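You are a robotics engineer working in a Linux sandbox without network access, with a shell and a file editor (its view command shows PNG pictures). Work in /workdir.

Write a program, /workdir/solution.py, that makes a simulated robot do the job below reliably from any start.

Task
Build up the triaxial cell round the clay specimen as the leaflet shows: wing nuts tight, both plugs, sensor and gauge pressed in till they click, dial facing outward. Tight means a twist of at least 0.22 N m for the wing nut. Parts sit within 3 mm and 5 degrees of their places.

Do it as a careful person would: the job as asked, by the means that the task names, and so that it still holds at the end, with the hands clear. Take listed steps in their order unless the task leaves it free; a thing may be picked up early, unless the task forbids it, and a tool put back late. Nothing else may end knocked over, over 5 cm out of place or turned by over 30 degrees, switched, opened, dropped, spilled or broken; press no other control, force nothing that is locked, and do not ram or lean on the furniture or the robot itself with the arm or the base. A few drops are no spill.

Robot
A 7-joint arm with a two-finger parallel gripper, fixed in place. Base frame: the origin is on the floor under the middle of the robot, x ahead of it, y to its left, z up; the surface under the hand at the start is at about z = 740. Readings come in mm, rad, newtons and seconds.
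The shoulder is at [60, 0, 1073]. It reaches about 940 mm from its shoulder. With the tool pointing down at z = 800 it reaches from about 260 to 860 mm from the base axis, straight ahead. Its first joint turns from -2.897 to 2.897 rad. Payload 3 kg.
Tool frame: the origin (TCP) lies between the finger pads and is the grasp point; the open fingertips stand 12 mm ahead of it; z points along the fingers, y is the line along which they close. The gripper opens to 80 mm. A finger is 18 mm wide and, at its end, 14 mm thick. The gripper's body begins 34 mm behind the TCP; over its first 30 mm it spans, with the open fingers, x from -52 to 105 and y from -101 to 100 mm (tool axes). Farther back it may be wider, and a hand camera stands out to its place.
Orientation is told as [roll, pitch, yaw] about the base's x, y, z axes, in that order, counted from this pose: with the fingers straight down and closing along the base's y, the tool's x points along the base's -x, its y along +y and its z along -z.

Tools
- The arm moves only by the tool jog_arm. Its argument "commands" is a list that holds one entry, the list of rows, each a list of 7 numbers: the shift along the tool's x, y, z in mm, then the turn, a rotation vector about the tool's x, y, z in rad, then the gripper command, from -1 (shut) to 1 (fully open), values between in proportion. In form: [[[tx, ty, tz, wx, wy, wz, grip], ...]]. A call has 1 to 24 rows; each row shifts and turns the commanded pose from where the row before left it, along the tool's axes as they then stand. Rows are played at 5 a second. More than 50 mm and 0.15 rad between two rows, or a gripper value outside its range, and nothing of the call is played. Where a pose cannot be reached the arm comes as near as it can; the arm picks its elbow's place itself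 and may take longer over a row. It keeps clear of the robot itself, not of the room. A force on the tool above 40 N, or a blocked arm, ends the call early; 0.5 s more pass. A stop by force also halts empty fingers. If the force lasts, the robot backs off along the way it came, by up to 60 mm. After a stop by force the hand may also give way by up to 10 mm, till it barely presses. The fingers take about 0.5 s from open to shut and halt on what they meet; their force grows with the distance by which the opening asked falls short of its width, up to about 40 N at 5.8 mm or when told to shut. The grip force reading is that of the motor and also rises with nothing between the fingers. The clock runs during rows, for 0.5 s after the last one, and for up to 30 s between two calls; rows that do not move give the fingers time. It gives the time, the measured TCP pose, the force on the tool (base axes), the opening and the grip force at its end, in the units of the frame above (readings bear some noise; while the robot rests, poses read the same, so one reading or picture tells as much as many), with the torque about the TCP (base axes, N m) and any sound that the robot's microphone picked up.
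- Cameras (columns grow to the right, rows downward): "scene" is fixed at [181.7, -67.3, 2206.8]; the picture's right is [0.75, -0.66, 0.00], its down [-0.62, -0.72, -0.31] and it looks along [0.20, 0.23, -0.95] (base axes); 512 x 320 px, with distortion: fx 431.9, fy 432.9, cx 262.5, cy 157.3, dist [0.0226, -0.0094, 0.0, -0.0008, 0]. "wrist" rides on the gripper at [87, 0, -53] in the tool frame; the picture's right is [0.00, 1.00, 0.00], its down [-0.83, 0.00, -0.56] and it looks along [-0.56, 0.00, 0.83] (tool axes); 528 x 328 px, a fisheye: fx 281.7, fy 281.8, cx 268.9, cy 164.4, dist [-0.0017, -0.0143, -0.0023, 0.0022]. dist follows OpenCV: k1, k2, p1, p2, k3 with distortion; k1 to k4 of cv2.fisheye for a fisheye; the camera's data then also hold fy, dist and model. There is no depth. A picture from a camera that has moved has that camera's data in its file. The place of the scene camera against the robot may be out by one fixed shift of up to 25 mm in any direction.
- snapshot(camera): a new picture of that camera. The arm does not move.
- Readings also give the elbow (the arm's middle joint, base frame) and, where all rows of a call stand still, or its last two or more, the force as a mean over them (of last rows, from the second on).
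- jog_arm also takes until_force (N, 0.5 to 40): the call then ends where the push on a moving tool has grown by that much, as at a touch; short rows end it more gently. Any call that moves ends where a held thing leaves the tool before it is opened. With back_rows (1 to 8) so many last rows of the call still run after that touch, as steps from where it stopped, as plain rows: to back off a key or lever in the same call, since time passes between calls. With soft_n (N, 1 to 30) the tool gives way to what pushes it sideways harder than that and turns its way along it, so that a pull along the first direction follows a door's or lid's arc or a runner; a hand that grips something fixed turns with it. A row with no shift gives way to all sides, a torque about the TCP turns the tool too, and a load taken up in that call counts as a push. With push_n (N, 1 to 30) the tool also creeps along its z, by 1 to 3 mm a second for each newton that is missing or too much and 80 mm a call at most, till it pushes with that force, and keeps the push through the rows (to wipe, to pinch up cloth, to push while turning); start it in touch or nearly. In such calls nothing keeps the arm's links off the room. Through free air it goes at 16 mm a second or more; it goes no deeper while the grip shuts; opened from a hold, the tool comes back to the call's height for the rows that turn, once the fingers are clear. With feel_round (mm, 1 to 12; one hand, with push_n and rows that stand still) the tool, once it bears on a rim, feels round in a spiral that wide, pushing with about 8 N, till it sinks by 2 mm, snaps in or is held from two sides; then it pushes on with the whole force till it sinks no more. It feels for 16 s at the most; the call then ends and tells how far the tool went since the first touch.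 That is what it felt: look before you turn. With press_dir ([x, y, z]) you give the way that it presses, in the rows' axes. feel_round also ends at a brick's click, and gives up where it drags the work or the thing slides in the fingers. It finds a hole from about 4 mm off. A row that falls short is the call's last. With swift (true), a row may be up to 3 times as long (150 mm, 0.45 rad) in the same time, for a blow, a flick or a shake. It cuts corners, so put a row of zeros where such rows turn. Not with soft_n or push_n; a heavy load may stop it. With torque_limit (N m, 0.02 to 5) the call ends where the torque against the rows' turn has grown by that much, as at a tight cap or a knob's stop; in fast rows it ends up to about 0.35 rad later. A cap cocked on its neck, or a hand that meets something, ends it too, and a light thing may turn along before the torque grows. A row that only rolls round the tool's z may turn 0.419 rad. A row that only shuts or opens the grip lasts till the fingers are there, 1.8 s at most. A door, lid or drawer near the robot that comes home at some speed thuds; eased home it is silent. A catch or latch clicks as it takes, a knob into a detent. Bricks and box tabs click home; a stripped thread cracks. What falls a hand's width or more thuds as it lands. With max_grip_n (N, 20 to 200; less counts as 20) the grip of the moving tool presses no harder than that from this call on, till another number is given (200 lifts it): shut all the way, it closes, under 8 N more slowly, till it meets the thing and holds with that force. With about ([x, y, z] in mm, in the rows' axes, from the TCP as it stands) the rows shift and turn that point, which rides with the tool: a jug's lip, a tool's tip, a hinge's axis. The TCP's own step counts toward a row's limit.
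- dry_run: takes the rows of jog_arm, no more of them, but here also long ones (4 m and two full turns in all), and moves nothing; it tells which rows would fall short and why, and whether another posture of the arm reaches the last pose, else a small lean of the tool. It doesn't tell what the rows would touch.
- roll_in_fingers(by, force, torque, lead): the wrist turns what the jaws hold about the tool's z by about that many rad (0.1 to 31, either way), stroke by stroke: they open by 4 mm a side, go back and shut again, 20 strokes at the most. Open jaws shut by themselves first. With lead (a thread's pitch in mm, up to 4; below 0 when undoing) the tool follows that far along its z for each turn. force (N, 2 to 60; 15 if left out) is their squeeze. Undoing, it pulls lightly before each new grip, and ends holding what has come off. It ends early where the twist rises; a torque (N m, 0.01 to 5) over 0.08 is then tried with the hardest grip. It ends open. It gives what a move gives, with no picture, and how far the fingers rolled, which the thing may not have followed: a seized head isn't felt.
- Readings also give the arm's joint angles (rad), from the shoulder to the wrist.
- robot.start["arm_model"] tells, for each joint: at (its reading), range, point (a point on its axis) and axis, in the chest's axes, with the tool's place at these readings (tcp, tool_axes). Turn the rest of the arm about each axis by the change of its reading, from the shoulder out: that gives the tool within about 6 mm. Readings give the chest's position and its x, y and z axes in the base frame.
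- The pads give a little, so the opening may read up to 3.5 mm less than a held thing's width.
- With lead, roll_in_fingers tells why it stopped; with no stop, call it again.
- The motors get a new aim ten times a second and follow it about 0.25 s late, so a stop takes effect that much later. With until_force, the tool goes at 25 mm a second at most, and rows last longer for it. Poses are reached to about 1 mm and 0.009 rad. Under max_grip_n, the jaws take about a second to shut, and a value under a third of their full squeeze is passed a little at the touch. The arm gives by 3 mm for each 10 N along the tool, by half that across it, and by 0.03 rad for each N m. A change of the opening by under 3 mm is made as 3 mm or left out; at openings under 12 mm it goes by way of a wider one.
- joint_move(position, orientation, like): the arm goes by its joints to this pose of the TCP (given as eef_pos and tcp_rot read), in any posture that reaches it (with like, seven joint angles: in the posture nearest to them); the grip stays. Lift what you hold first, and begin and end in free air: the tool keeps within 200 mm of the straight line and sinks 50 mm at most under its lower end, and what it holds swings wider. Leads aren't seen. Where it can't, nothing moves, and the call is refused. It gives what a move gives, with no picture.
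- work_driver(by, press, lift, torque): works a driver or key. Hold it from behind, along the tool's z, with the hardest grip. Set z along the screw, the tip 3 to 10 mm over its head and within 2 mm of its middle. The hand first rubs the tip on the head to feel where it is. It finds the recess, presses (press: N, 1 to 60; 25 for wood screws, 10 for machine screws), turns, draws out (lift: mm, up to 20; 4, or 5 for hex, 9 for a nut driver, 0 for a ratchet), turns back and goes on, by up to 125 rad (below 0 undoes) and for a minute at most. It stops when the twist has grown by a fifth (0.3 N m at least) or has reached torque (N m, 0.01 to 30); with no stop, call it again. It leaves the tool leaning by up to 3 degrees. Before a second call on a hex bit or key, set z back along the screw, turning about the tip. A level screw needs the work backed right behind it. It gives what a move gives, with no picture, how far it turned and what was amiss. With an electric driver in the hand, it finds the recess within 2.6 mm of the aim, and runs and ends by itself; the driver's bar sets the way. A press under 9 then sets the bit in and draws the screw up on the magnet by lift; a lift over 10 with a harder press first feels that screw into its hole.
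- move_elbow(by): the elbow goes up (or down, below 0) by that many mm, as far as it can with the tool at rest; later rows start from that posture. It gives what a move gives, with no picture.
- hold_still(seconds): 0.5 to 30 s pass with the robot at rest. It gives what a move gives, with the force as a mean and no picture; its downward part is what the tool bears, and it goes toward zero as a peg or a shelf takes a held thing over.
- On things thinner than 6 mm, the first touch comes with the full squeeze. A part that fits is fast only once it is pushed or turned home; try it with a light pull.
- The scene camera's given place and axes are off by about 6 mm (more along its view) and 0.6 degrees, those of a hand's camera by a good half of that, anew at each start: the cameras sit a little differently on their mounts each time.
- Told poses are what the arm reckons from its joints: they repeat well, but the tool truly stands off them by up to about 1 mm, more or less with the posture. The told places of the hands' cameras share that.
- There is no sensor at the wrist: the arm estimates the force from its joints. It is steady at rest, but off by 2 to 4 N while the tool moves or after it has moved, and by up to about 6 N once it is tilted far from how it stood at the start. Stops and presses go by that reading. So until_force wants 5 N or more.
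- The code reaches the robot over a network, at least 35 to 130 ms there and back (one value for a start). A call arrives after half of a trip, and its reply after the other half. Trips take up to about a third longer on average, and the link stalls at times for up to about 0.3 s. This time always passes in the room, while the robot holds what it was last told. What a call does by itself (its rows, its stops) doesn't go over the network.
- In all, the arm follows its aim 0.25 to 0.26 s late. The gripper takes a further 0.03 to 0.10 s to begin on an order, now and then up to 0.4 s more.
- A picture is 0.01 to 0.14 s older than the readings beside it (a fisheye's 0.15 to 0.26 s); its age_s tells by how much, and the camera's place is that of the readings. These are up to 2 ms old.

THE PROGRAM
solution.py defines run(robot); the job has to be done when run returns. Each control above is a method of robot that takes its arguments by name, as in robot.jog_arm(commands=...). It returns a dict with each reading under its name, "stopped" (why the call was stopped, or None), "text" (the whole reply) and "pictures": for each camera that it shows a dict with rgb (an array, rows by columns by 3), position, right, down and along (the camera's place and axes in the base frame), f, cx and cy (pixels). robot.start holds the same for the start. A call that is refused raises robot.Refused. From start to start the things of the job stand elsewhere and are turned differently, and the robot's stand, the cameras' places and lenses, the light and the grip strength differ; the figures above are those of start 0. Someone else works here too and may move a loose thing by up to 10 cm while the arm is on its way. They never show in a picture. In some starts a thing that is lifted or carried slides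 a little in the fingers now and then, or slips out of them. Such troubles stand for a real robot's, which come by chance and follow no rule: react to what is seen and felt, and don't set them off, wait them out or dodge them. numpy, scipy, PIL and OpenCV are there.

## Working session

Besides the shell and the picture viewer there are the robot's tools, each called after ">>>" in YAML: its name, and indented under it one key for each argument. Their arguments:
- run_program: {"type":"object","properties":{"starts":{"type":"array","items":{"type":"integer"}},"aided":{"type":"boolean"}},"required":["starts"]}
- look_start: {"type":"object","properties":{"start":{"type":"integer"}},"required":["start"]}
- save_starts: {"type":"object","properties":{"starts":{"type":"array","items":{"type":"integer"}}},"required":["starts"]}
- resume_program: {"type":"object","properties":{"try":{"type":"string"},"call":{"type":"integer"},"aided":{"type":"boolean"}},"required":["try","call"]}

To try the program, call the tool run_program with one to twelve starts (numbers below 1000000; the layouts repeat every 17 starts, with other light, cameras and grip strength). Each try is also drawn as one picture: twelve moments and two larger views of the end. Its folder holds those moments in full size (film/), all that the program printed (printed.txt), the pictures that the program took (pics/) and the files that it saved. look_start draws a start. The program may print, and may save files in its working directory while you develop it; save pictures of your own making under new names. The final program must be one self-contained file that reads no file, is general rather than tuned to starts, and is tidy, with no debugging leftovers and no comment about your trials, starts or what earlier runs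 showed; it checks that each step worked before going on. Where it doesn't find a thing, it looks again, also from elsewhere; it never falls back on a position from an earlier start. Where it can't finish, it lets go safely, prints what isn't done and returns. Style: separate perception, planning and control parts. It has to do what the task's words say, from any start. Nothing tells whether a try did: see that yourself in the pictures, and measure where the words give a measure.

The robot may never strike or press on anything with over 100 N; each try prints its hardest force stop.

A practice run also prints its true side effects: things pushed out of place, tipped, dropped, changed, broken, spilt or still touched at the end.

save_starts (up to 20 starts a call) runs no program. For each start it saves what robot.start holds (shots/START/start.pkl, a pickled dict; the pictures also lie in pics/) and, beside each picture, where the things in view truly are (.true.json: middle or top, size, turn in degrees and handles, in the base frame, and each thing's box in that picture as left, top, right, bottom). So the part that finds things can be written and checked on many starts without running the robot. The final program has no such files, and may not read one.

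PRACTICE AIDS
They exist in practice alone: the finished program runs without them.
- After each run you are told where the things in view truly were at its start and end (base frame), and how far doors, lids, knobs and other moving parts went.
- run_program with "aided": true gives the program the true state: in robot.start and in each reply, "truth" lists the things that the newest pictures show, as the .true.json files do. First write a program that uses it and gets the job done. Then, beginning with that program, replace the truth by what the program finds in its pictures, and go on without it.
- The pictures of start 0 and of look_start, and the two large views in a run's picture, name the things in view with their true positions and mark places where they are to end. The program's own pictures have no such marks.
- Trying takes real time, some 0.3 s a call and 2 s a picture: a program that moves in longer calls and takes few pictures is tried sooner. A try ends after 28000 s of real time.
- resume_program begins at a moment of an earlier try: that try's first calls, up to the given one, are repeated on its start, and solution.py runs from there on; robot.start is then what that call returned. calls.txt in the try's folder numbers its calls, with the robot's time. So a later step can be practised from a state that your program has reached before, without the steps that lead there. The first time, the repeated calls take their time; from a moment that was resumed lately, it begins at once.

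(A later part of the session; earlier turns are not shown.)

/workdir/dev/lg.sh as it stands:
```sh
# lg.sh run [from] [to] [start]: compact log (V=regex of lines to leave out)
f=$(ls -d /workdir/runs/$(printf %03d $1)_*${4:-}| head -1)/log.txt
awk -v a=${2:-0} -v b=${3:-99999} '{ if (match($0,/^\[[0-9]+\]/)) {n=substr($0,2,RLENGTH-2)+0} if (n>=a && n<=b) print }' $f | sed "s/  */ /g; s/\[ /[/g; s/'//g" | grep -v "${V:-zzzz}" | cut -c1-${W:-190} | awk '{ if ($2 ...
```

```bash
cd /workdir; cat src/s60_control.py; cat dev/lib.py; cat dev/v12.py
```

```text
# ============================================================================
# Control, 1: moving the hand and working the fingers
# ============================================================================

CARRYING_PACE = 15.0


class Trouble(Exception):
    """A step did not go as meant."""


class Unreachable(Trouble):
    """The arm cannot get to a pose."""


class Missing(Trouble):
    """A thing is not where it was thought to be."""


class Slipped(Trouble):
    """What the fingers held has left them."""


class Arm:
    """Turns wishes about the tool's pose into calls on the robot, and keeps the last reading."""

    def __init__(self, robot):
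        self.robot, self.reading = robot, robot.start
        self.aim, self.opening, self.heard, self.load = self.pose, 80.0, "", None

    @property
    def pose(self):
        return pose_of(self.reading)

    @property
    def joints(self):
        return np.array(self.reading["joint angles"])

    @property
    def width(self):
        return self.reading["width"]

    @property
    def clicked(self):
        """Whether a push fit has been heard to go home, and not to come out again."""
        return max(self.heard.rfind("snap"), self.heard.rfind("click")) > self.heard.rfind("pop")

    @property
    def twisted(self):
        """Whether the last call ended because it met the torque that it was given as a limit."""
        return "torque grew" in self.reading["text"]

    def call(self, name, **arguments):
        self.reading = getattr(self.robot, name)(**arguments)
        self.heard += self.reading["text"]
        return self.reading

    def rows(self, steps):
        return [[*map(float, step[:3, 3]), *map(float, turn_vector(step)), self.opening / 40 - 1] for step in steps]

    def can_follow(self, poses):
        """Asks the robot whether it would reach all these poses, one after the other."""
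        poses = [self.aim, poses[0], *poses[1:-2:1 + len(poses) // 20], *poses[-2:]]
        try:
            reply = self.robot.dry_run(commands=[self.rows(inverse(a) @ b for a, b in zip(poses, poses[1:]))])
        except self.robot.Refused:
            return False
        return "would fall short" not in reply

    def take_posture(self, pose, joints):
        try:
            self.call("joint_move", position=pose[:3, 3].tolist(), orientation=orientation_of(pose).tolist(),
                      like=joints.tolist())
        except self.robot.Refused as refusal:
            raise Unreachable("the arm has no posture for that pose") from refusal
        self.aim = self.pose

    def jog(self, steps, **options):
        """Plays relative steps, each a frame in the tool's axes. Tells whether something stopped them."""
        rows, stopped = self.rows(steps), False
        for first in range(0, len(rows), 24):
            reading = self.call("jog_arm", commands=[rows[first:first + 24]], **options)
            stopped = bool(reading["stopped"]) or "out of reach" in reading["text"]
            if stopped:
                break
        self._track(functools.reduce(np.matmul, steps, self.aim), stopped)
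        if self.load and "left the tool" in self.reading["text"]:
            raise Slipped("the part slipped out of the fingers")
        return stopped

    def _track(self, end, stopped):
        """Reckons where the commanded pose lies now. The readings scatter about it, so they only draw it along."""
        measured = self.pose
        if stopped:
            way = unit(end[:3, 3] - self.aim[:3, 3])
            end = frame(self.aim[:3, 3] + way * (way @ (measured[:3, 3] - self.aim[:3, 3])), end[:3, :3])
        distance, angle = gap(end, measured)
        self.aim = frame(between(end, measured, 1.0 if distance > 1.5 else 0.2)[:3, 3],
                         between(end, measured, 1.0 if angle > 0.012 else 0.1)[:3, :3])

    def follow(self, goals, pace=45.0, **options):
        """Goes through the poses in straight lines, gently at both ends. Tells whether something stopped it."""
        corners = [self.aim] + list(goals)
        care = max(1.0, pace / CARRYING_PACE) if self.load else 1.0
        lengths = [max(care * distance, 330 * angle, 1e-3) for distance, angle in map(gap, corners, corners[1:])]
        marks = np.cumsum([0] + lengths)
        done, stride, poses = 0.0, min(pace, 8.0), corners[:1]
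        while done < marks[-1] - 1e-6:
            left = marks[-1] - done
            stride = min(pace, 1.6 * stride, max(6.0, 0.6 * left))
            done = min(marks[-1], done + stride)
            k = min(len(lengths), int(np.searchsorted(marks, done - 1e-9))) - 1
            poses.append(between(corners[k], corners[k + 1], (done - marks[k]) / lengths[k]))
        return self.jog([inverse(a) @ b for a, b in zip(poses, poses[1:])], **options)

    def move(self, *goals, pace=45.0):
        """A move through free air, which must arrive. From a place where the joints give out, it goes back."""
        way = [self.aim, *goals]
        stopped = self.follow(goals, pace)
        if "out of reach" in self.reading["text"]:
            passed = np.argmin([distance + 330 * angle for distance, angle in (gap(pose, self.pose) for pose in way)])
            self.follow(way[max(passed - 1, 0)::-1], pace)
            raise Unreachable("the arm cannot go that way")
        distance, angle = gap(self.pose, goals[-1])
        if stopped or distance > 8 or angle > 0.05:
            raise Trouble("the arm did not arrive")

    def feel(self, goal, force=5.0, pace=3.0):
        """Goes toward the goal till the tool meets something. Tells whether it did."""
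        return self.follow([goal], pace, until_force=force)

    def roll(self, angle, opening, pace=0.41, **options):
        """Sets the fingers and then rolls the tool about its z. Gives how far it got."""
        count, start, self.opening = math.ceil(abs(angle) / pace), self.pose, opening
        if not self.jog([LEVEL] + [turn_z(angle / count)] * count, **options):
            return angle
        return angle / 2 + wrap(heading((inverse(start) @ self.pose)[:3, 0]) - angle / 2)

    def rest(self, seconds=0.5):
        return self.call("hold_still", seconds=seconds)

    def set_fingers(self, opening, force=200.0):
        self.opening = float(np.clip(opening, 0, 80))
        self.jog([np.eye(4)] * 3, max_grip_n=force)
        return self.width
import glob,pickle,sys,time,os
for f in sorted(glob.glob('/workdir/src/s*.py')): exec(compile(open(f).read(),f,'exec'))
sys.path.insert(0,'/workdir/dev')
from sheet import sheet
np.set_printoptions(precision=2,suppress=True,linewidth=170)
def survey_of(n):
    shots,truth,start=pickle.load(open(glob.glob(f'/workdir/runs/*_start{n}/survey.pkl')[0],'rb'))
    cam=Camera(start['pictures']['wrist'],pose_of(start))
    return cam,{k:Picture(cam,d['rgb'],pose_of(l),l['width']) for k,l,d in shots},truth,start
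NAMES={'cell base':'base','red sealing ring':'ring','porous disc':'disc','clay specimen':'specimen','brass loading cap':'cap','steel ball':'ball','clear cell wall':'wall','blue cell head':'head','loading ram':'ram','wing nut':'nut','yellow vent plug':'vent plug','blue pressure sensor':'sensor','pressure gauge':'gauge','red blanking plug':'red plug','ball holder':'holder','ribbed parts board':'tray'}
def true_things(truth):
    out=[]
    for t in truth:
        k=NAMES.get(t['name'])
        if k is None: continue
        c=np.array(t['centre']); y=math.radians(t['yaw']); sh=SHAPES[k]
        if t['tilt']>45: R=turn_z(y if k in('nut','gauge') else y-math.pi/2)@turn_x(math.pi/2)
        else: R=turn_z(y)
        T=frame(c)@R@frame(-sh.middle)
        if any(o.kind==k and np.linalg.norm(o.middle-c)<5 for o in out): continue
        out.append(Thing(k,T))
    return out
STARTS=[n for n in range(51,68) if n!=64]
def crop(p,things,centre,half=30,scale=4,others=(),gain=1.3):
    c=p.project(np.array(centre)[None])[0]; M=np.array([[scale,0,scale*(half-c[0])],[0,scale,scale*(half-c[1])]])
    im=cv2.warpAffine(np.clip(p.rgb[:,:,::-1]*gain,0,255).astype(np.uint8),M,(int(2*half*scale),)*2,flags=cv2.INTER_CUBIC)
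    for t in things:
        o=Outline(p,t,others)
        for u,v in o.pixels@M[:,:2].T+M[:,2]: cv2.circle(im,(int(round(u)),int(round(v))),0,(0,255,0),-1)
    return im
def label(im,s): cv2.putText(im,s,(3,12),0,0.42,(0,255,255),1); return im
def tour_of(n):
    d=pickle.load(open(sorted(glob.glob(f'/workdir/runs/*_start{n}/tour.pkl'))[-1],'rb'))
    cam=Camera(d['start']['pictures']['wrist'],pose_of(d['start'])); cam.mount,cam.grey=d['mount'],d['grey']
    b=Bench(cam); b.things=[Thing(*x) for x in d['things']]
    return b,[Picture(cam,*x) for x in d['pictures']],[Picture(cam,*x) for x in d['fingers']],d['start']
def truth_of(n):
    if n==64:
        L=[('cell base',397,402,837,-46),('red sealing ring',159,434,759,0),('porous disc',33,480,760,0),('porous disc',74,538,760,0),('clay specimen',645,231,778,0),('brass loading cap',215,289,750,0),('steel ball',327,153,747,0),('clear cell wall',272,554,812,0),('blue cell head',175,784,763,-82),('loading ram',486,299,778,0),('wing nut',609,279,749,-92),('wing nut',453,90,749,-3),('wing nut',527,107,749,-14),('wing nut',609,-49,749,-88),('yellow vent plug',361,119,748,-42),('blue pressure sensor',563,36,751,164),('pressure gauge',725,66,751,5)]
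        return true_things([dict(name=a,centre=(x,y,z),yaw=w,tilt=90*any(k in a for k in('nut','plug','sensor','gauge'))) for a,x,y,z,w in L])
    return true_things(pickle.load(open(glob.glob(f'/workdir/runs/*_start{n}/survey.pkl')[0],'rb'))[1])
def miss(t,T):
    c=[o for o in T if o.kind==t.kind]
    if not c: return None
    o=min(c,key=lambda o:np.linalg.norm((o.middle-t.middle)[:2]))
    ang=gap(o.pose,t.pose)[1] if t.kind in('head','base') else angle_between(o.pose[:3,2],t.pose[:3,2])
    return np.linalg.norm((o.middle-t.middle)[:2]),math.degrees(ang)
FAILS=[(51,'nut',821),(51,'red plug',657),(52,'nut',840),(52,'sensor',702),(53,'nut',423),(54,'gauge',733),(57,'nut',749),(58,'nut',708),(59,'nut',735),(60,'nut',567),(62,'nut',616),(62,'nut',511),(65,'nut',800),(65,'red plug',738),(65,'gauge',886),(65,'sensor',868),(66,'vent plug',659),(67,'nut',478)]
def scene(n,kind,r):
    b,P,F,start=tour_of(n); T=truth_of(n); kin=Kinematics(start)
    K=[Thing(*x) for x in pickle.load(open(f'/workdir/dev/found{n}.pkl','rb'))]
    if n in(62,66): K=[k for k in K if k.kind!='nut']+[t for t in T if t.kind=='nut']
    K=[k for k in K if k.kind!='ball']+[t for t in T if t.kind=='ball']
    b.things=K; b.footprint=[Thing(t.kind,t.pose) for t in K]
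    for seat in leaflet_seats():
        part=[t for t in b.all(seat.kind) if not t.fitted][0]
        if part.kind==kind and abs(kin.radius(part.middle)-r)<2: return b,kin,part,seat
        part.pose=seat.pose(b); part.fitted=True
def describe(t,kin):
    a,b=t.start@t.hold.pose,t.end@t.hold.pose
    tl=lambda T:round(math.degrees(math.acos(-T[2,2])))
    w={'set':'T','slide':'R'}.get(t.stand.way) if t.stand.host is None or t.stand.host.kind=='rack' else 'G'
    return f"{w}{tl(a)}/{tl(b)}"+('n' if abs(t.start_opening-t.hold.width)<9 or abs(t.end_opening-t.hold.width)<9 else '')
START0=pickle.load(open('/workdir/shots/0/start.pkl','rb'))
def look_of(run,call):
    d=pickle.load(open(glob.glob(f'/workdir/runs/{run:03d}_*/look{call:04d}.pkl')[0] if isinstance(run,int) else f'/workdir/runs/{run}/look{call:04d}.pkl','rb'))
    cam=Camera(START0['pictures']['wrist'],pose_of(START0)); cam.mount,cam.grey=d['mount'],d['grey']
    p=Picture(cam,d['rgb'],d['tool'],d['opening'],d['load'] and Thing(*d['load']))
    b=Bench(cam)
    for k,T,f in d['things']: t=Thing(k,T); t.fitted=f; b.things.append(t)
    p.truth=d['truth']
    return b,p
def grid(ims,cols,path='/workdir/dev/out.png'):
    h,w=max(i.shape[0] for i in ims),max(i.shape[1] for i in ims)
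    G=np.zeros((h*((len(ims)+cols-1)//cols),w*cols,3),np.uint8)
    for k,i in enumerate(ims): G[k//cols*h:k//cols*h+i.shape[0],k%cols*w:k%cols*w+i.shape[1]]=i
    cv2.imwrite(path,G)
def job_of(path):
    d=pickle.load(open('/workdir/runs/'+path,'rb'))
    class R: start=START0
    job=Job(R); job.arm.aim=d['aim']
    b=job.bench; vars(b.camera).update(d['cam']); vars(job.kinematics).update(d['kin']); b.traces=d['last'] or []
    for x in d['things']: t=Thing(x['kind'],x['pose']); vars(t).update(x); b.things.append(t)
    b.footprint=[Thing(*x) for x in d['foot']]
    for seat,k in zip(job.seats,d['seats']): seat.part=None if k is None else b.things[k]
    return job
exec(open('/workdir/dev/lib.py').read())
run=sys.argv[1]; kind=sys.argv[2]; at=np.array(eval(sys.argv[3]),float); half=int(os.environ.get('H',28)); ims=[]
for c in map(int,sys.argv[4:]):
    b,p=look_of(run,c)
    t=min([t for t in b.things if t.kind==kind] or [Thing(kind,frame(at))],key=lambda t:np.linalg.norm(t.middle-at))
    ims.append(label(crop(p,[t] if os.environ.get('O') else [],at,half,130/half,gain=1.6),str(c)))
grid(ims,4)
```

```bash
cd /workdir; for s in 1007 1008 1011 1013 1014 1016 1018; do echo "== $s"; grep -E "FORCED|SEEK|found|adopt|FAILED" runs/045_start$s/log.txt | sed "s/  */ /g; s/\[ /[/g; s/np.float64//g" | cut -c1-170 | head -24; done
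```

```text
== 1007
[157] FORCED DROP ring [382.3 388.1 936.1]
[158] SEEK LOST ring [382.3 388.1 740. ]
[187] adopt ring [246.1 405.2 759.5] None TB [138.9 -17.2 3.5] t22 y-42
[199] adopt ring [181. 472.4 750.1] None TB [204. -84.4 12.9] t22 y-42
[199] found NOTHING
[199] SEEK ring
[199] SEEK LOST ring [382.3 388.1 740. ]
[228] adopt ring [181. 472.6 750.1] None TB [204. -84.6 12.9] t22 y-42
[240] adopt ring [244. 407.5 750.1] None TB [141. -19.5 12.9] t22 y-42
[240] found NOTHING
[446] adopt ring [180. 475.2 750.1] None TB [205. -87.2 12.9] t22 y-42
[458] adopt ring [391.6 703.1 760.5] None TB [-6.6 -315.1 2.5] t22 y-42
[470] adopt ring [91.9 938.4 742.5] None TB [293.1 -550.4 20.5] t22 y-42
[470] FAILED sealing ring the ring is nowhere to be seen
[520] FORCED DROP specimen [570.3 344.1 962.5]
[521] SEEK LOST specimen [570.3 344.1 740. ]
[550] adopt specimen [667.2 416.7 758.9] (array([667.1, 416.7, 758.9]), (1.71), [-0.0, 1.0, 0.0], 'TB [-0.1 1.3 0.1] t90 y-1') 
[550] found [667.1 416.7 758.9] 1.71 TB [-0.1 1.3 0.1] t90 y-1
[718] FORCED DROP cap [360.6 199.1 881.7]
[719] SEEK LOST cap [360.6 199.1 740. ]
[748] adopt cap [336.5 235.3 750. ] (array([336.3, 235. , 750. ]), (1.8), [0.0, 0.0, 1.0], 'TB [-0.3 0. -0. ] t0 y16') 
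[748] found [336.3 235. 750. ] 1.8 TB [-0.3 0. -0. ] t0 y16
[791] FORCED DROP ball [710.1 -37.3 797.1]
[792] SEEK LOST ball [710.1 -37.3 740. ]
== 1008
[149] FORCED DROP ring [526.5 420.9 961.8]
[150] SEEK LOST ring [526.5 420.9 740. ]
[179] adopt ring [251.7 463.7 759.5] None TB [251.3 -34.7 5.5] t17 y-52
[191] adopt ring [322.5 406.5 750.1] None TB [180.5 22.5 14.9] t17 y-52
[191] found NOTHING
[191] SEEK ring
[191] SEEK LOST ring [526.5 420.9 740. ]
[220] adopt ring [251.1 467.5 750.1] None TB [251.9 -38.5 14.9] t17 y-52
[232] adopt ring [327.5 409.2 750.1] None TB [175.5 19.8 14.9] t17 y-52
[232] found NOTHING
[429] adopt ring [250.2 470.1 750.1] None TB [252.8 -41.1 14.9] t17 y-52
[441] adopt ring [274.9 712.4 760.5] None TB [228.1 -283.4 4.5] t17 y-52
[441] FAILED sealing ring the ring is nowhere to be seen
[461] FORCED DROP disc [564.5 408.6 980.7]
[462] SEEK LOST disc [564.5 408.6 740. ]
[491] adopt disc [661. 233.1 767.5] None TB [-113. 186.9 15.5] t17 y-70
[503] adopt disc [539.8 278.1 765.5] None TB [8.2 141.9 17.5] t17 y-70
[515] adopt disc [363.7 406.5 751.1] None TB [-143.7 115.5 8.9] t0 y-41
[515] found NOTHING
[578] SEEK disc
[578] SEEK LOST disc [564.5 408.6 740. ]
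[607] adopt disc [662.4 232.1 767.5] None TB [-79.4 163.9 25.5] t0 y-74
[619] adopt disc [365. 405. 751.1] None TB [183. 15. 31.9] t17 y-70
[631] adopt disc [463.6 360.7 765.5] None TB [84.4 59.3 17.5] t17 y-70
== 1011
[140] FORCED DROP ring [390.9 454.7 954.1]
[141] SEEK LOST ring [390.9 454.7 740. ]
[170] adopt ring [368.2 452.2 742.5] (array([368.8, 451.5, 751.5]), (1.84), [-0.17, -0.02, 0.98], 'TB [1.2 -0.5 0.5] t9 y-73') 
[170] found [368.8 451.5 751.5] 1.84 TB [1.2 -0.5 0.5] t9 y-73
[228] FORCED DROP disc [216.9 556. 847.7]
[229] SEEK LOST disc [216.9 556. 740. ]
[258] adopt disc [217.8 558.4 751.1] (array([217.8, 557.3, 751.1]), (1.54), [-0.0, -0.0, 1.0], 'TB [1.2 -1.3 8.9] t0 y-53') 
[258] found [217.8 557.3 751.1] 1.54 TB [1.2 -1.3 8.9] t0 y-53
[350] FORCED DROP specimen [738.6 154.7 898.4]
[351] SEEK LOST specimen [738.6 154.7 740. ]
[380] adopt specimen [747. 133.6 801.9] (array([746.3, 133.5, 801.9]), (1.66), [0.0, 0.0, 1.0], 'TB [0.7 -0.5 0.1] t0 y-47') 
[380] found [746.3 133.5 801.9] 1.66 TB [0.7 -0.5 0.1] t0 y-47
[456] FORCED DROP cap [551.7 404.8 954.8]
[457] SEEK LOST cap [551.7 404.8 740. ]
[486] adopt cap [268.5 523.4 766.5] None TB [283.5 -125.4 123.5] t1 y-24
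[498] adopt cap [636.7 242.4 782.9] None TB [-84.7 155.6 107.1] t1 y-24
[510] adopt cap [613.7 264.6 782.9] None TB [-61.7 133.4 107.1] t1 y-24
[510] found NOTHING
[510] SEEK cap
[510] SEEK LOST cap [551.7 404.8 740. ]
[539] adopt cap [273. 518.1 766.5] None TB [279. -120.1 123.5] t1 y-24
[551] adopt cap [637.1 242. 782.9] None TB [-85.1 156. 107.1] t1 y-24
[563] adopt cap [758. 134.4 782.9] None TB [-206. 263.6 107.1] t1 y-24
[563] found NOTHING
== 1013
[199] FORCED DROP disc [632.8 73.8 913. ]
[200] SEEK LOST disc [632.8 73.8 740. ]
[230] adopt disc [529.2 192.2 751.1] None TB [91.8 -151.2 3.9] t139 y132
[242] adopt disc [616.8 43.6 765.5] (array([620.4, 40.5, 756.1]), (1.79), [-0.21, -0.62, 0.76], 'TB [0.6 0.5 -1.1] t139 y132') 
[242] found [620.4 40.5 756.1] 1.79 TB [0.6 0.5 -1.1] t139 y132
[260] FORCED DROP wall [794.6 179.7 924.8]
[261] SEEK LOST wall [794.6 179.7 740. ]
[291] adopt wall [799.6 173.9 812.5] (array([799.5, 173.9, 812.5]), (1.26), [-0.0, 0.0, 1.0], 'TB [0.5 0.1 -0.5] t0 y4') 
[291] found [799.5 173.9 812.5] 1.26 TB [0.5 0.1 -0.5] t0 y4
[336] SEEK LOST specimen [619.8 -540. 740. ]
[365] adopt specimen [619.8 -542.7 777.9] (array([619.5, -542.2, 777.9]), (1.76), [0.0, -0.0, 1.0], 'TB [0.5 0.2 0.1] t0 y4') 
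[365] found [619.5 -542.2 777.9] 1.76 TB [0.5 0.2 0.1] t0 y4
[384] FORCED DROP specimen [668.6 -175.6 956.7]
[385] SEEK LOST specimen [668.6 -175.6 740. ]
[415] adopt specimen [661.5 -188. 777.9] (array([660.7, -187.6, 777.9]), (1.73), [-0.0, -0.0, 1.0], 'TB [0.3 -0.4 0.1] t0 y40') 
[415] found [660.7 -187.6 777.9] 1.73 TB [0.3 -0.4 0.1] t0 y40
[497] FORCED DROP cap [560.6 40.7 943.2]
[498] SEEK LOST cap [560.6 40.7 740. ]
[527] adopt cap [562.4 81.7 750. ] (array([562.1, 82.1, 750. ]), (1.84), [0.0, 0.0, 1.0], 'TB [0.9 -0.1 -0. ] t0 y-61') 
[527] found [562.1 82.1 750. ] 1.84 TB [0.9 -0.1 -0. ] t0 y-61
[700] SEEK LOST nut [534.8 98.7 740. ]
[729] adopt nut [522.2 128.6 749.5] (array([522.1, 128.6, 749.6]), (1.47), [0.29, 0.96, -0.02], 'TB [0.9 -0.6 -0.6] t90 y35') 
[729] found [522.1 128.6 749.6] 1.47 TB [0.9 -0.6 -0.6] t90 y35
[745] FORCED DROP nut [585.7 152.4 796. ]
== 1014
[140] FORCED DROP ring [486. 21.6 958. ]
[141] SEEK LOST ring [486. 21.6 740. ]
[170] adopt ring [479.1 38.6 742.5] (array([479.7, 39.7, 755.2]), (1.86), [-0.21, -0.09, 0.97], 'TB [0.3 0.3 -0.2] t12 y-143') 
[170] found [479.7 39.7 755.2] 1.86 TB [0.3 0.3 -0.2] t12 y-143
[388] FORCED DROP disc [503.4 33.5 914.6]
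[389] SEEK LOST disc [503.4 33.5 740. ]
[419] adopt disc [497.7 54.7 743.5] (array([497.8, 54.7, 743.5]), (1.84), [-0.0, 0.0, 1.0], 'TB [0.2 0.3 -0.5] t0 y-118') 
[419] found [497.8 54.7 743.5] 1.84 TB [0.2 0.3 -0.5] t0 y-118
[499] FORCED DROP ball [598.5 -285.6 883.8]
[500] SEEK LOST ball [598.5 -285.6 740. ]
[529] adopt ball [357.2 -425.1 771. ] (array([340.9, -435.6, 771. ]), 1.18, [0.0, 0.0, 1.0], '') 
[529] found [340.9 -435.6 771. ] 1.18 
[544] SEEK LOST ball [341.5 -432.1 740. ]
[573] adopt ball [341.5 -446.4 747. ] (array([341.5, -446.8, 747. ]), 1.16, [0.0, 0.0, 1.0], '') 
[573] found [341.5 -446.8 747. ] 1.16 
[580] SEEK LOST ball [341.2 -446.3 740. ]
[609] adopt ball [404.7 -312.6 747. ] None 
[621] adopt ball [408.6 -437.6 747. ] None 
[633] adopt ball [246.8 -348.1 747. ] None 
[633] found NOTHING
[650] FORCED DROP gauge [587.2 -469. 796.8]
[651] SEEK LOST gauge [587.2 -469. 740. ]
[680] adopt gauge [542.6 -438.9 751. ] (array([542.7, -439.3, 751. ]), (1.55), [0.0, 1.0, 0.0], 'TB [0.3 1.3 -0. ] t90 y25') 
[680] found [542.7 -439.3 751. ] 1.55 TB [0.3 1.3 -0. ] t90 y25
== 1016
[140] FORCED DROP ring [258.9 442.9 936.1]
[141] SEEK LOST ring [258.9 442.9 740. ]
[170] adopt ring [245.2 450.2 742.5] (array([245.8, 449.4, 752. ]), (1.78), [-0.13, -0.11, 0.99], 'TB [0.2 -0.4 -0. ] t9 y-21') 
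[170] found [245.8 449.4 752. ] 1.78 TB [0.2 -0.4 -0. ] t9 y-21
[261] FORCED DROP disc [292. 493.9 913.7]
[262] SEEK LOST disc [292. 493.9 740. ]
[291] adopt disc [259.4 413.7 743.5] (array([259.2, 413.6, 743.5]), (1.84), [0.0, 0.0, 1.0], 'TB [-0.2 0.4 -0.5] t0 y-109') 
[291] found [259.2 413.6 743.5] 1.84 TB [-0.2 0.4 -0.5] t0 y-109
[336] FORCED DROP specimen [530.3 351. 908.3]
[337] SEEK LOST specimen [530.3 351. 740. ]
[366] adopt specimen [507. 242.4 782.9] None TB [-6. 114.6 -10.9] t66 y-116
[378] adopt specimen [623.7 147.1 782.9] None TB [-122.7 209.9 -10.9] t66 y-116
[390] adopt specimen [600.3 170.4 782.9] None TB [-99.3 186.6 -10.9] t66 y-116
[390] found NOTHING
[390] SEEK specimen
[390] SEEK LOST specimen [530.3 351. 740. ]
[419] adopt specimen [622.9 147.8 782.9] None TB [-121.9 209.2 -10.9] t66 y-116
[431] adopt specimen [508.1 243.2 782.9] None TB [-7.1 113.8 -10.9] t66 y-116
[443] adopt specimen [583.3 179.7 801.9] None TB [-82.3 177.3 -29.9] t66 y-116
[443] found NOTHING
[640] adopt specimen [159. 404.2 766.5] None TB [342. -47.2 5.5] t66 y-116
[652] adopt specimen [500. 239.5 782.9] None TB [1. 117.5 -10.9] t66 y-116
[664] adopt specimen [798.4 -92.6 758.9] None TB [-297.4 449.6 13.1] t66 y-116
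[664] FAILED specimen the specimen is nowhere to be seen
== 1018
[143] FORCED DROP ring [333.3 492.2 914.8]
[144] SEEK LOST ring [333.3 492.2 740. ]
[173] adopt ring [265. 704.8 760.5] None TB [61. -195.8 31.5] t64 y-165
[185] adopt ring [246.3 492.6 750.1] None TB [79.7 16.4 41.9] t64 y-165
[197] adopt ring [349.4 524.8 742.5] None TB [-23.4 -15.8 49.5] t64 y-165
[197] found NOTHING
[197] SEEK ring
[197] SEEK LOST ring [333.3 492.2 740. ]
[226] adopt ring [264.5 702.6 760.5] None TB [61.5 -193.6 31.5] t64 y-165
[238] adopt ring [244.6 494.7 750.1] None TB [81.4 14.3 41.9] t64 y-165
[250] adopt ring [349.2 524.6 742.5] None TB [-23.2 -15.6 49.5] t64 y-165
[250] found NOTHING
[451] adopt ring [240.6 489.3 750.1] None TB [85.4 19.7 41.9] t64 y-165
[463] adopt ring [177.5 564.1 750.1] None TB [148.5 -55.1 41.9] t64 y-165
[475] adopt ring [263. 707.8 760.5] None TB [63. -198.8 31.5] t64 y-165
[475] FAILED sealing ring the ring is nowhere to be seen
[556] FORCED DROP disc [421.6 499.6 941. ]
[557] SEEK LOST disc [421.6 499.6 740. ]
[586] adopt disc [416.5 503.4 743.5] (array([416.2, 503.2, 743.5]), (1.72), [0.0, 0.0, 1.0], 'TB [-0.2 -0.2 -0.5] t0 y11') 
[586] found [416.2 503.2 743.5] 1.72 TB [-0.2 -0.2 -0.5] t0 y11
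[603] FORCED DROP wall [420.1 658.7 924.7]
[604] SEEK LOST wall [420.1 658.7 740. ]
[633] adopt wall [384.6 736.5 812.5] (array([384.4, 735.8, 812.5]), (1.17), [0.0, 0.0, 1.0], 'TB [-0.4 0.2 -0.5] t0 y-67') 
[633] found [384.4 735.8 812.5] 1.17 TB [-0.4 0.2 -0.5] t0 y-67
```

```bash
cd /workdir; for d in runs/03[5-9]_* runs/04[01]_*; do [ -f $d/log.txt ] || continue; n=$(grep -c "slipped out" $d/log.txt); m=$(grep -c "SLID" $d/log.txt); p=$(grep -c "PICK" $d/log.txt); echo -n "$(basename $d) picks $p slid $m slips: "; awk '/PICK/{k=$3" "$4} /slipped out/{printf "%s; ", k}' $d/log.txt | sed 's/\[[^;]*//g'; echo; done 2>/dev/null | grep -v "picks 0"; cat dev/slips.py
```

```text
035_start52 picks 8 slid 1 slips: 
035_start55 picks 14 slid 7 slips: vent plug; 
035_start57 picks 11 slid 1 slips: 
035_start60 picks 17 slid 6 slips: head ; vent plug; 
036_start51 picks 25 slid 1 slips: 
036_start55 picks 22 slid 0 slips: nut ; 
036_start59 picks 36 slid 0 slips: nut ; 
036_start63 picks 58 slid 6 slips: 
037_start52 picks 32 slid 2 slips: nut ; nut ; 
037_start54 picks 8 slid 1 slips: 
037_start56 picks 40 slid 6 slips: head ; nut ; nut ; ram ; 
037_start57 picks 24 slid 2 slips: head ; nut ; nut ; nut ; 
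037_start58 picks 19 slid 0 slips: 
037_start61 picks 34 slid 2 slips: nut ; nut ; 
037_start67 picks 7 slid 2 slips: 
038_start1003 picks 45 slid 1 slips: nut ; nut ; nut ; 
038_start1006 picks 20 slid 1 slips: gauge ; 
038_start1009 picks 18 slid 0 slips: 
038_start1012 picks 35 slid 0 slips: nut ; 
038_start52 picks 32 slid 0 slips: 
038_start53 picks 30 slid 1 slips: 
038_start59 picks 32 slid 0 slips: 
038_start62 picks 18 slid 0 slips: 
038_start65 picks 38 slid 1 slips: 
039_start68 picks 34 slid 0 slips: 
039_start70 picks 29 slid 1 slips: specimen ; disc ; 
039_start72 picks 35 slid 3 slips: 
039_start76 picks 31 slid 2 slips: 
039_start77 picks 28 slid 1 slips: 
039_start79 picks 37 slid 1 slips: 
039_start80 picks 28 slid 0 slips: 
039_start81 picks 23 slid 0 slips: 
039_start83 picks 28 slid 4 slips: 
040_start80 picks 5 slid 0 slips: 
041_start101 picks 35 slid 0 slips: 
041_start86 picks 32 slid 0 slips: 
041_start88 picks 27 slid 0 slips: 
041_start90 picks 41 slid 1 slips: head ; nut ; nut ; nut ; 
041_start91 picks 31 slid 1 slips: 
041_start92 picks 37 slid 0 slips: nut ; nut ; sensor ; 
041_start95 picks 26 slid 0 slips: disc ; nut ; 
041_start97 picks 28 slid 0 slips: 
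041_start99 picks 31 slid 0 slips: 
import glob,re,sys
for run in sorted(sum((glob.glob(f'/workdir/runs/{p}_*') for p in sys.argv[1:]),[])):
    try: L=open(run+'/log.txt').read().split('\n')
    except: continue
    n=sum(' picked True' in l for l in L); out=[]
    for i,l in enumerate(L):
        if 'TROUBLE' in l and 'slipped' in l and 'turn_nut' not in l:
            pk=[x for x in L[:i] if ' PICK ' in x][-1]; j=[x for x in L[max(0,i-3):i] if 'left the tool' in x]
            kind=re.search(r'PICK ([a-z ]+) \[',pk).group(1); p0=[float(v) for v in re.search(r'PICK [a-z ]+ \[(.*?)\]',pk).group(1).split()]
            p=[float(v) for v in re.search(r'\] .*?\[(.*?)\] F',j[-1]).group(1).split()] if j else None
            f=[x for x in L[i:] if ' found ' in x or 'nowhere' in x][:1]
            fo=re.sub(r' 0\.\d+ ',' ',re.sub(r'\s+',' ',f[0].split('] ',1)[1]))[:60] if f else ''
            out.append(f"   {l.split()[0]} {kind} in {l.split()[2]} "+(f"moved {((p[0]-p0[0])**2+(p[1]-p0[1])**2)**.5:.0f} up {p[2]-p0[2]:.0f}" if p else '?')+' -> '+fo)
    if n: print(run[-11:],'picks',n,'slips',len(out)); print(*out,sep='\n',end='\n' if out else '')
```

```bash
cd /workdir; cat src/s34_search.py; sed -n 95,147p src/s20_parts.py
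```

```text
# ============================================================================
# Perception, 3: finding things
# ============================================================================

def lying(axis_height, roll=0.0):
    return shift(z=axis_height) @ ON_ITS_BACK @ turn_z(roll)


class Rest:
    """A way in which a kind of thing rests, and its look from above at the height where it shows best."""

    def __init__(self, kind, pose, level, headings=1, turns=1, cell=2.4):
        self.kind, self.level, self.cell = kind, level, cell
        self.headings = np.arange(headings) * 2 * math.pi / headings
        self.turns = np.arange(turns) * 2 * math.pi / turns if turns >= headings else np.linspace(-1, 1, turns) * math.pi / headings
        eye = apply(inverse(pose), (0.1, 0.2, 5000))
        (points, tangents), (spots, paints) = SHAPES[kind].outline(eye), SHAPES[kind].coat(eye)
        points, tangents, spots = apply(pose, points), tangents @ pose[:3, :3].T, apply(pose, spots)
        near = (np.abs(points[:, 2] - level) < 5 * cell) & (np.abs(tangents[:, 2]) < 0.9)
        anchor = (points[near].min(0) + points[near].max(0)) * (0.5, 0.5, 0)
        self.pose, self.points = frame(-anchor) @ pose, points[near] - anchor
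        self.normals = unit(np.cross(tangents[near], UP))
        near = np.abs(spots[:, 2] - level) < 5 * cell
        self.spots = {paint: spots[near & (paints == paint)] - anchor for paint in sorted(set(paints[near]))}
        self.size = float(np.hypot(*self.points[:, :2].T).max())

    def kernel(self, points, weights):
        half = int(self.size / self.cell) + 2
        kernel = np.zeros((2 * half + 1, 2 * half + 1), np.float32)
        cells = np.clip(np.rint(points[:, :2] / self.cell).astype(int) + half, 0, 2 * half)
        np.add.at(kernel, (cells[:, 1], cells[:, 0]), weights)
        return kernel

    def merit(self, plan, yaw):
        """For each cell of the plan, how well the thing would fit there with this heading."""
        spin = turn_z(yaw)
        points, ways = apply(spin, self.points), doubled(apply(spin, self.normals)) / len(self.points)
        layers = [(plan.edges[k], self.kernel(points, ways[:, k])) for k in (0, 1)]
        layers += [(plan.busy, self.kernel(points, 0.3 / len(points)))] * (self.kind == "nut")
        total = sum(len(spots) ** 0.25 for spots in self.spots.values())
        layers += [(plan.painted(paint), self.kernel(apply(spin, spots), 0.5 * len(spots) ** -0.75 / total))
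                   for paint, spots in self.spots.items()]
        return sum(cv2.filter2D(layer, -1, kernel, borderType=cv2.BORDER_CONSTANT) for layer, kernel in layers)

    def candidates(self, plan, centre, reach, count):
        """The thing at its likeliest places on the plan."""
        allowed, things = plan.seen & (np.linalg.norm(plan.places - centre[:2], axis=-1) < reach), []
        allowed &= np.linalg.norm(plan.places, axis=-1) > 270
        places, merits = plan.places[allowed], np.array([self.merit(plan, yaw)[allowed] for yaw in self.headings])
        best = merits.max(0)
        least = max(0.03, 0.3 * best.max(initial=0))
        while len(things) < count and best.max(initial=0) > least:
            k = best.argmax()
            things.append(Thing(self.kind, shift(*places[k], TABLE_Z) @ turn_z(self.headings[merits[:, k].argmax()]) @ self.pose))
            best[np.linalg.norm(places - places[k], axis=1) < self.size + 4] = -1
        return things


LEVEL = np.eye(4)
WORK_AREA = (-100, -1000), (1150, 1000)
RESTS = [Rest("base", LEVEL, 22, 60, 5, 4.5), Rest("leaflet", LEVEL, 6, 72, 7, 7.0), Rest("head", LEVEL, 22, 7, 48, 4.5),
         Rest("tray", LEVEL, 6, 48, 5, 4.5), Rest("rack", LEVEL, 22, 60, 5, 4.5),
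         Rest("ring", shift(z=RAIL_TOP), 22), Rest("ring", LEVEL, 6), Rest("disc", shift(z=RAIL_TOP), 22), Rest("disc", LEVEL, 6),
         Rest("wall", LEVEL, WALL_HEIGHT), Rest("wall", LEVEL, 0), Rest("specimen", LEVEL, 75), Rest("cap", LEVEL, 22),
         Rest("gauge", lying(11), 22, 12, 30), Rest("gauge", lying(11, math.pi), 22, 12, 30), Rest("holder", LEVEL, 12),
         Rest("sensor", lying(11), 12, 7, 24), Rest("red plug", lying(10), 12, 3, 18), Rest("vent plug", lying(8), 12, 3, 18),
         Rest("nut", lying(9.5), 12, 16, 24), Rest("nut", shift(z=14.1) @ turn_x(2.09), 12, 16, 24),
         Rest("nut", LEVEL, 12, 7, 14), Rest("ram", LEVEL, 75)]
FALLEN = [Rest("specimen", lying(18.9), 22, 12, 24), Rest("cap", lying(18.9), 22, 12, 24),
          Rest("ram", shift(z=5.8) @ turn_x(math.pi / 2 - 0.088), 12, 16, 30)]


class Plan:
    """Pictures laid together as a view from above, which is true for whatever lies at one height."""

    def __init__(self, pictures, known, window, level, cell):
        self.corner, self.cell = np.array(window[0], float), cell
        columns, rows = 8 * np.ceil(np.subtract(window[1], window[0]) / (8 * cell)).astype(int)
        coarse = np.mgrid[-4.5:rows + 8:8, -4.5:columns + 8:8][::-1].transpose(1, 2, 0) * cell + self.corner
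        coarse = np.dstack([coarse, np.full(coarse.shape[:2], TABLE_Z + level)])
        sums = np.zeros((rows, columns, 7), np.float32)
        for picture in pictures:
            sight, pixels = picture.eye - coarse, picture.project(coarse)
            worth = np.maximum(sight[..., 2], 0) ** 4 / (sight ** 2).sum(-1) ** 3 * 300 ** 2
            left, top, wide, high = cv2.boundingRect((picture.shows(pixels) & (worth > 0.03)).astype(np.uint8))
            if not wide:
                continue
            left, top, right, bottom = max(left - 2, 0), max(top - 2, 0), left + wide + 2, top + high + 2
            spread = np.dstack([pixels, worth])[top:bottom, left:right].astype(np.float32)
            x, y, worth = cv2.split(cv2.resize(spread, None, fx=8, fy=8)[8:-8, 8:-8])
            worth *= cv2.remap(uncovered(picture, known, level), x, y, cv2.INTER_NEAREST)
            tones, standout = (cv2.remap(image, x, y, cv2.INTER_LINEAR, borderMode=cv2.BORDER_REPLICATE)
                               for image in (picture.tones, picture.standout))
            layers = cv2.merge([edge_field(tones, picture.floor * 1.2), tones, standout.astype(np.float32), np.ones_like(worth)])
            sums[8 * top:8 * top + len(x), 8 * left:8 * left + x.shape[1]] += layers * worth[..., None]
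        self.seen = sums[..., 6] > 0.03
        self.places = np.dstack(np.meshgrid(*(np.float32(low + cell * np.arange(count)) for low, count in zip(self.corner, (columns, rows)))))
        means = np.divide(sums, np.maximum(sums[..., 6:], 0.03), out=sums)
        self.edges = cv2.split(cv2.GaussianBlur(means[..., :2], (0, 0), 0.6))
        self.busy = cv2.magnitude(*self.edges)
        self.tints, self.paints = pictures[0].camera.tints(means[..., 2:5], means[..., 5]), {}

    def painted(self, paint):
        if paint not in self.paints:
            self.paints[paint] = (likeness(self.tints, paint) * self.seen).astype(np.float32)
        return self.paints[paint]


def uncovered(picture, things, level):
    """Which pixels show neither the hand nor one of these things, where it would hide what lies at this level."""
    covered = np.zeros_like(picture.free)
    for thing in things:
        for lump in thing.shape.lumps:
            points = apply(thing.pose, lump)
            seen = apply(inverse(picture.pose), points[points[:, 2] > TABLE_Z + level - 30])
            seen = seen[seen[:, 2] > 0.2 * np.linalg.norm(seen, axis=1)]
            if len(seen) > 2:
                pixels = np.rint(picture.camera.pixels(seen)).astype(np.int32)
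                cv2.fillConvexPoly(covered, cv2.convexHull(pixels), 1)
    return picture.free & (1 - cv2.dilate(covered, np.ones((5, 5), np.uint8)))


def outside(things, places):
    """How far the places lie outside the part of the bench that the things take up."""
    if len(things) < 4:
        return np.zeros(places.shape[:-1])
    points = np.vstack([apply(thing.pose, thing.shape.skin) for thing in things])
    sides = ConvexHull(points[points[:, 2] < TABLE_Z + 25, :2]).equations
    return functools.reduce(np.maximum, (places[..., :2] @ side[:2] + side[2] for side in sides))


def window_round(centre, reach):
    return np.maximum(centre[:2] - reach, WORK_AREA[0]), np.minimum(centre[:2] + reach, WORK_AREA[1])


def search_ball(pictures, known, centre, reach, floor=0.0):
    """The polished ball has no outline to speak of. It shows as a small, sharp glint with little round it."""
    found, cell = [], 0.7 if reach < 50 else 1.5
    plan = Plan(pictures, known, window_round(centre, reach + 25), floor + 9.7, cell)

    def mean(layer, radius, hole=0.0):
        kernel = disk(radius / cell).astype(np.float32)
        if hole:
            kernel -= np.pad(disk(hole / cell), (len(kernel) - len(disk(hole / cell))) // 2)
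        return cv2.filter2D(layer.astype(np.float32), -1, kernel / kernel.sum())

    glint = plan.painted("steel") * np.clip(plan.tints[..., 1] / 0.1 + 1.5, 0, 1)
    core = mean(glint, 4.6)
    roundness = mean(plan.busy, 7) - np.hypot(*(mean(layer, 7) for layer in plan.edges))
    merit = np.sqrt(np.maximum(core * roundness, 0)) * np.exp(-2 * mean(plan.busy, 14, 10)) * mean(plan.seen, 11) ** 3
    merit *= np.linalg.norm(plan.places - centre[:2], axis=-1) < reach
    merit /= 1 + (np.maximum(outside(known, plan.places), 0) / 180) ** 2
    while len(found) < 3 and merit.max() > 0.05:
        near = np.linalg.norm(plan.places - plan.places[np.unravel_index(merit.argmax(), merit.shape)], axis=-1)
        place = np.average(plan.places[near < 6], axis=0, weights=np.maximum(core[near < 6] - 0.7 * core[near < 6].max(), 0))
        found.append((float(merit.max()), Thing("ball", shift(*place, TABLE_Z + floor + 7))))
        merit[near < 20] = 0
    return found


def refined(rest, rough, pictures, known):
    """The poses near a rough one in which the thing fits the pictures best, with their merits."""
    views, span = best_views(rough, pictures), 4 + min(0.8 * rest.size, 18) * (len(rest.turns) > 1)
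    if not views:
        return
    for thing in comb(rough, views[:3], known, rest.turns, span, 0.5 + 0.55 * rest.cell, 1 + len(rest.turns) // 12):
        if len(rest.turns) > 1:
            thing = comb(thing, views[:3], known, np.diff(rest.turns[:2]) * np.linspace(-0.7, 0.7, 5), 3, 1)[0]
        settle(thing, views, known, reaches=(rest.cell + 0.6, 2, 1.5))
        if all(overlap(thing, other) < 4 for other in known):
            yield Evidence(thing, views, known).merit, thing


def search(kinds, pictures, known, centre, reach, floor=0.0, rests=RESTS):
    """Everything within reach of the centre that may be of one of these kinds, with its merit, the likeliest first.

    The floor is the height over the bench of what the things rest on.
    """
    if not pictures:
        return []
    if kinds == ["ball"]:
        return search_ball(pictures, known, centre, reach, floor)
    found, window = [], window_round(centre, reach + max(SHAPES[kind].size for kind in kinds))
    rests = [rest for rest in rests if rest.kind in kinds]
    for level, cell in {(rest.level, rest.cell) for rest in rests}:
        plan = Plan(pictures, known, window, floor + level, cell)
        for rest in (rest for rest in rests if (rest.level, rest.cell) == (level, cell)):
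            for rough in rest.candidates(plan, centre, reach, 2 + 3 * kinds.count(rest.kind) + 4 * (len(rest.turns) < 9)):
                found += refined(rest, Thing(rest.kind, raised(rough.pose, floor)), pictures, known)
        del plan
    return sorted(found, key=lambda pair: -pair[0])


def leaflet_shape():
    """A card that stands like a tent and faces -y; the origin is the middle of its front foot."""
    sheet = block((-210, 210), (0, 297), (-2, 0), shift(z=3.6) @ turn_x(math.radians(60.3)), "white")
    return Shape([sheet], 6.0, hull=[Prism([(0, 0), (300, 0), (148, 263), (-1, 4)], -210, 210, ACROSS)])


SHAPES = {
    "base": base_shape(),
    "ring": Shape([tube(46.1, 56.9, RING_THICK, "red")], 3.0, hull=[Pipe(46, 57, RING_THICK)]),
    "disc": Shape([drum(19, 0, DISC_THICK, "white")]),
    "specimen": Shape([drum(18.9, 0, 75.8, "wood")]),
    "cap": Shape([drum(18.9, 0, 20, "brass"), Mark(6.9, 20)]),
    "ball": Shape([Ball(7.0, "steel")]),
    "wall": Shape([tube(46.9, 52, WALL_HEIGHT, "glass")], 3.0, hull=[Pipe(47, 52, WALL_HEIGHT)]),
    "head": head_shape(),
    "nut": nut_shape(),
    "ram": Shape([drum(5.8, 0, 61, None), knob(11, 61, 76, 2, "grey")], 1.5),
    "vent plug": Shape([drum(2.7, 0, 8, "brass"), knob(7.8, 8, 26, 1.7, "yellow")], 1.2),
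    "red plug": Shape([drum(3.8, 0, STEM, "brass"), knob(9.9, STEM, 38, 3, "red")], 1.5),
    "sensor": Shape([drum(3.8, 0, STEM, "brass"), drum(7.4, STEM, 22, None), knob(10.8, 22, 64, 2.5, "blue")], 1.5),
    "gauge": gauge_shape(),
    "holder": Shape([drum(15.6, 0, 12, "black"), drum(8.9, 12, 16, "black"), Mark(4.4, 16)]),
    "rack": rack_shape(),
    "tray": tray_shape(),
    "leaflet": leaflet_shape(),
}


class Thing:
    """One thing on the bench: its believed pose, the last pictures of it, and the tool poses that failed on it."""

    def __init__(self, kind, pose):
        self.kind, self.shape, self.pose = kind, SHAPES[kind], pose
        self.merit, self.fitted, self.racked, self.views, self.shunned = 0.0, False, False, [], []

    @property
    def middle(self):
        return apply(self.pose, self.shape.middle)

    @property
    def bottom(self):
        return float(apply(self.pose, self.shape.skin)[:, 2].min())

    @property
    def upright(self):
        return self.pose[2, 2] > 0.9

    @property
    def leaning(self):
        """Whether it lies propped on something or rolled onto one side."""
        return self.kind in ("nut", "gauge") and not self.upright and abs(self.pose[2, 1]) < 0.997
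```

```bash
cd /workdir; grep -nE "FORCED|FAILED|CHECKP" runs/045_start1013/log.txt | sed "s/  */ /g" | cut -c1-110 | tail -22; echo; grep -nE "FORCED|FAILED|CHECKP" runs/045_start1018/log.txt | sed "s/  */ /g" | cut -c1-110 | tail -12
```

```text
20:[180] CHECKPOINT sealing ring t 264.3 cpu 151
29:[199] FORCED DROP disc [632.8 73.8 913. ]
44:[260] FORCED DROP wall [794.6 179.7 924.8]
64:[321] CHECKPOINT lower disc t 456.5 cpu 165
83:[384] FORCED DROP specimen [ 668.6 -175.6 956.7]
108:[448] CHECKPOINT specimen t 637.3 cpu 195
124:[480] CHECKPOINT upper disc t 680.2 cpu 197
131:[497] FORCED DROP cap [560.6 40.7 943.2]
151:[556] CHECKPOINT loading cap t 790.7 cpu 217
164:[593] CHECKPOINT ball t 844.0 cpu 219
179:[632] CHECKPOINT cell wall t 912.0 cpu 227
193:[669] CHECKPOINT cell head t 974.9 cpu 235
220:[745] FORCED DROP nut [585.7 152.4 796. ]
244:[821] CHECKPOINT wing nut 1 t 1305.2 cpu 406
267:[892] CHECKPOINT wing nut 2 t 1412.8 cpu 422
283:[938] FORCED DROP nut [687. -28.4 964.6]
304:[1012] CHECKPOINT wing nut 3 t 1603.0 cpu 473
324:[1063] FORCED DROP nut [ 554.8 -204.1 909.8]
439:[1366] FAILED wing nut 4 the wing nut 4 could not be fitted
444:[1383] FORCED DROP vent plug [ 567.3 -499.7 795.5]
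476:[1469] CHECKPOINT vent plug t 2288.0 cpu 702
483:[1487] FORCED DROP ram [ 687.3 -142.1 1023.3]

80:[556] FORCED DROP disc [421.6 499.6 941. ]
95:[603] FORCED DROP wall [420.1 658.7 924.7]
117:[665] CHECKPOINT upper disc t 853.4 cpu 203
124:[682] FORCED DROP cap [435.2 381. 998.8]
145:[741] CHECKPOINT loading cap t 967.7 cpu 223
158:[777] CHECKPOINT ball t 1028.5 cpu 226
555:[2077] FAILED cell wall the cell wall could not be fitted
573:[2127] FORCED DROP red plug [481.2 269.5 916.9]
605:[2460] FAILED red plug the red plug is nowhere to be seen
611:[2479] FORCED DROP gauge [763.9 30. 803.2]
654:[2594] CHECKPOINT gauge t 3751.4 cpu 439
663:[2616] FORCED DROP sensor [697.5 135.9 835.9]
```

```bash
cd /workdir; V="ELBOW" N=22 W=170 bash dev/lg.sh 45 1063 1180 1013; V="ELBOW" N=20 W=170 bash dev/lg.sh 45 1487 1680 1013;  V="ELBOW" N=14 W=170 bash dev/lg.sh 45 2127 2270 1018
```

```text
[1063] jog_ [554.8 -204.1 909.8] F [0.7, -0.4, -1.9] w 30.0 [heard: thud]
[1063] FORCED DROP nut [554.8 -204.1 909.8]
[1063] TROUBLE place forced
[1063] LOSE nut [407.2 -424.3 751.9]
[1064] SEEK LOST nut [554.8 -204.1 740. ]
[1081] confirm base 0.66 moved [1. 0.7 0. ] 0.006 TB [0.2 -0.3 0.7] t0 y-96
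[1081] confirm rack 0.7 moved [0.3 0.2 -0. ] 0.003 
[1081] confirm holder 0.84 moved [0.1 0.1 -0. ] 0.004 
[1093] adopt nut [550. -214.1 751.9] (array([549.8, -213.9, 751.9]), np.float64(1.38), [-0.0, 0.0, 1.0], TB [0.2 -0.1 0.1] t0 y-53) 
[1093] found [549.8 -213.9 751.9] 1.38 TB [0.2 -0.1 0.1] t0 y-53
[1093] LOOK ROUND [549.8 -213.9 751.9]
[1106] confirm base 0.61 moved [0.3 0.1 0. ] 0.0 TB [-0.2 -0.4 0.7] t0 y-96
[1106] confirm rack 0.75 moved [0.2 0.2 -0. ] 0.001 
[1106] confirm holder 0.68 moved [0.1 -0.3 -0. ] 0.0 
[1106] confirm nut 0.37 moved [0.3 0.1 -0. ] 0.011 TB [-0.1 -0.2 0.1] t0 y-53
[1106] LOOK ROUND [550.1 -213.8 751.9]
[1119] confirm base 0.6 moved [-0.3 -0.1 0. ] 0.0 TB [0.1 -0.2 0.7] t0 y-96
[1119] confirm rack 0.76 moved [-0.1 0.1 0. ] 0.0 
[1119] confirm holder 0.74 moved [-0.4 0.3 -0. ] 0.0 
[1119] confirm nut 0.35 moved [-0.1 -0.2 -0. ] 0.013 TB [-0.1 -0. 0.1] t0 y-53
[1119] LOOK ROUND [550.1 -214. 751.9]

[1487] jog_ [687.3 -142.1 1023.3] F [1.1, -1.0, -1.4] w 33.3 [heard: thud]
[1487] FORCED DROP ram [687.3 -142.1 1023.3]
[1487] TROUBLE place forced
[1487] LOSE ram [714.9 -487. 777. ]
[1488] SEEK LOST ram [687.3 -142.1 740. ]
[1505] confirm leaflet 0.91 moved [-0.5 0.1 0. ] 0.001 
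[1505] confirm rack 0.86 moved [-0.1 0.3 0. ] 0.002 
[1505] confirm gauge 0.65 moved [-0.2 0.3 -0. ] 0.002 TB [-0.4 0.3 0. ] t90 y162
[1517] adopt ram [708.5 -128.2 749.1] None TB [1.5 1.2 -0.1] t85 y141
[1529] adopt ram [622.8 -396.5 773.1] None TB [87.2 269.5 -24.1] t85 y141
[1541] adopt ram [576.6 -200.9 771.1] None TB [133.4 73.9 -22.1] t85 y141
[1541] found NOTHING
[1541] SEEK ram
[1541] SEEK LOST ram [687.3 -142.1 740. ]
[1558] confirm leaflet 0.89 moved [0.2 0.2 0. ] 0.001 
[1558] confirm rack 0.86 moved [0.2 -0.5 0. ] 0.002 
[1558] confirm gauge 0.65 moved [0.2 -0.1 -0. ] 0.001 TB [-0.5 0.4 0. ] t90 y162
[1570] adopt ram [708.4 -128.5 749.1] None TB [1.6 1.5 -0.1] t85 y141
[1582] adopt ram [623. -399. 773.1] None TB [87. 272. -24.1] t85 y141

[2127] jog_ [481.2 269.5 916.9] F [-0.1, 1.4, -3.3] w 30.8 [heard: thud]
[2127] FORCED DROP red plug [481.2 269.5 916.9]
[2127] TROUBLE place forced
[2127] LOSE red plug [491.2 165.2 750. ]
[2128] SEEK LOST red plug [481.2 269.5 740. ]
[2145] confirm base 0.56 moved [0.1 0.3 0. ] 0.001 TB [-0.5 -0.2 0.8] t0 y153
[2145] confirm rack 0.79 moved [0.3 0.1 0. ] 0.001 
[2145] confirm nut 0.46 moved [0.6 -0.2 -0. ] 0.008 TB [-0.6 -0.2 -0.5] t90 y-25
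[2157] adopt red plug [554.3 133. 750. ] None 
[2169] adopt red plug [573.7 246.6 774. ] None 
[2181] adopt red plug [713.2 78.3 774. ] None 
[2181] found NOTHING
[2181] SEEK red plug
```

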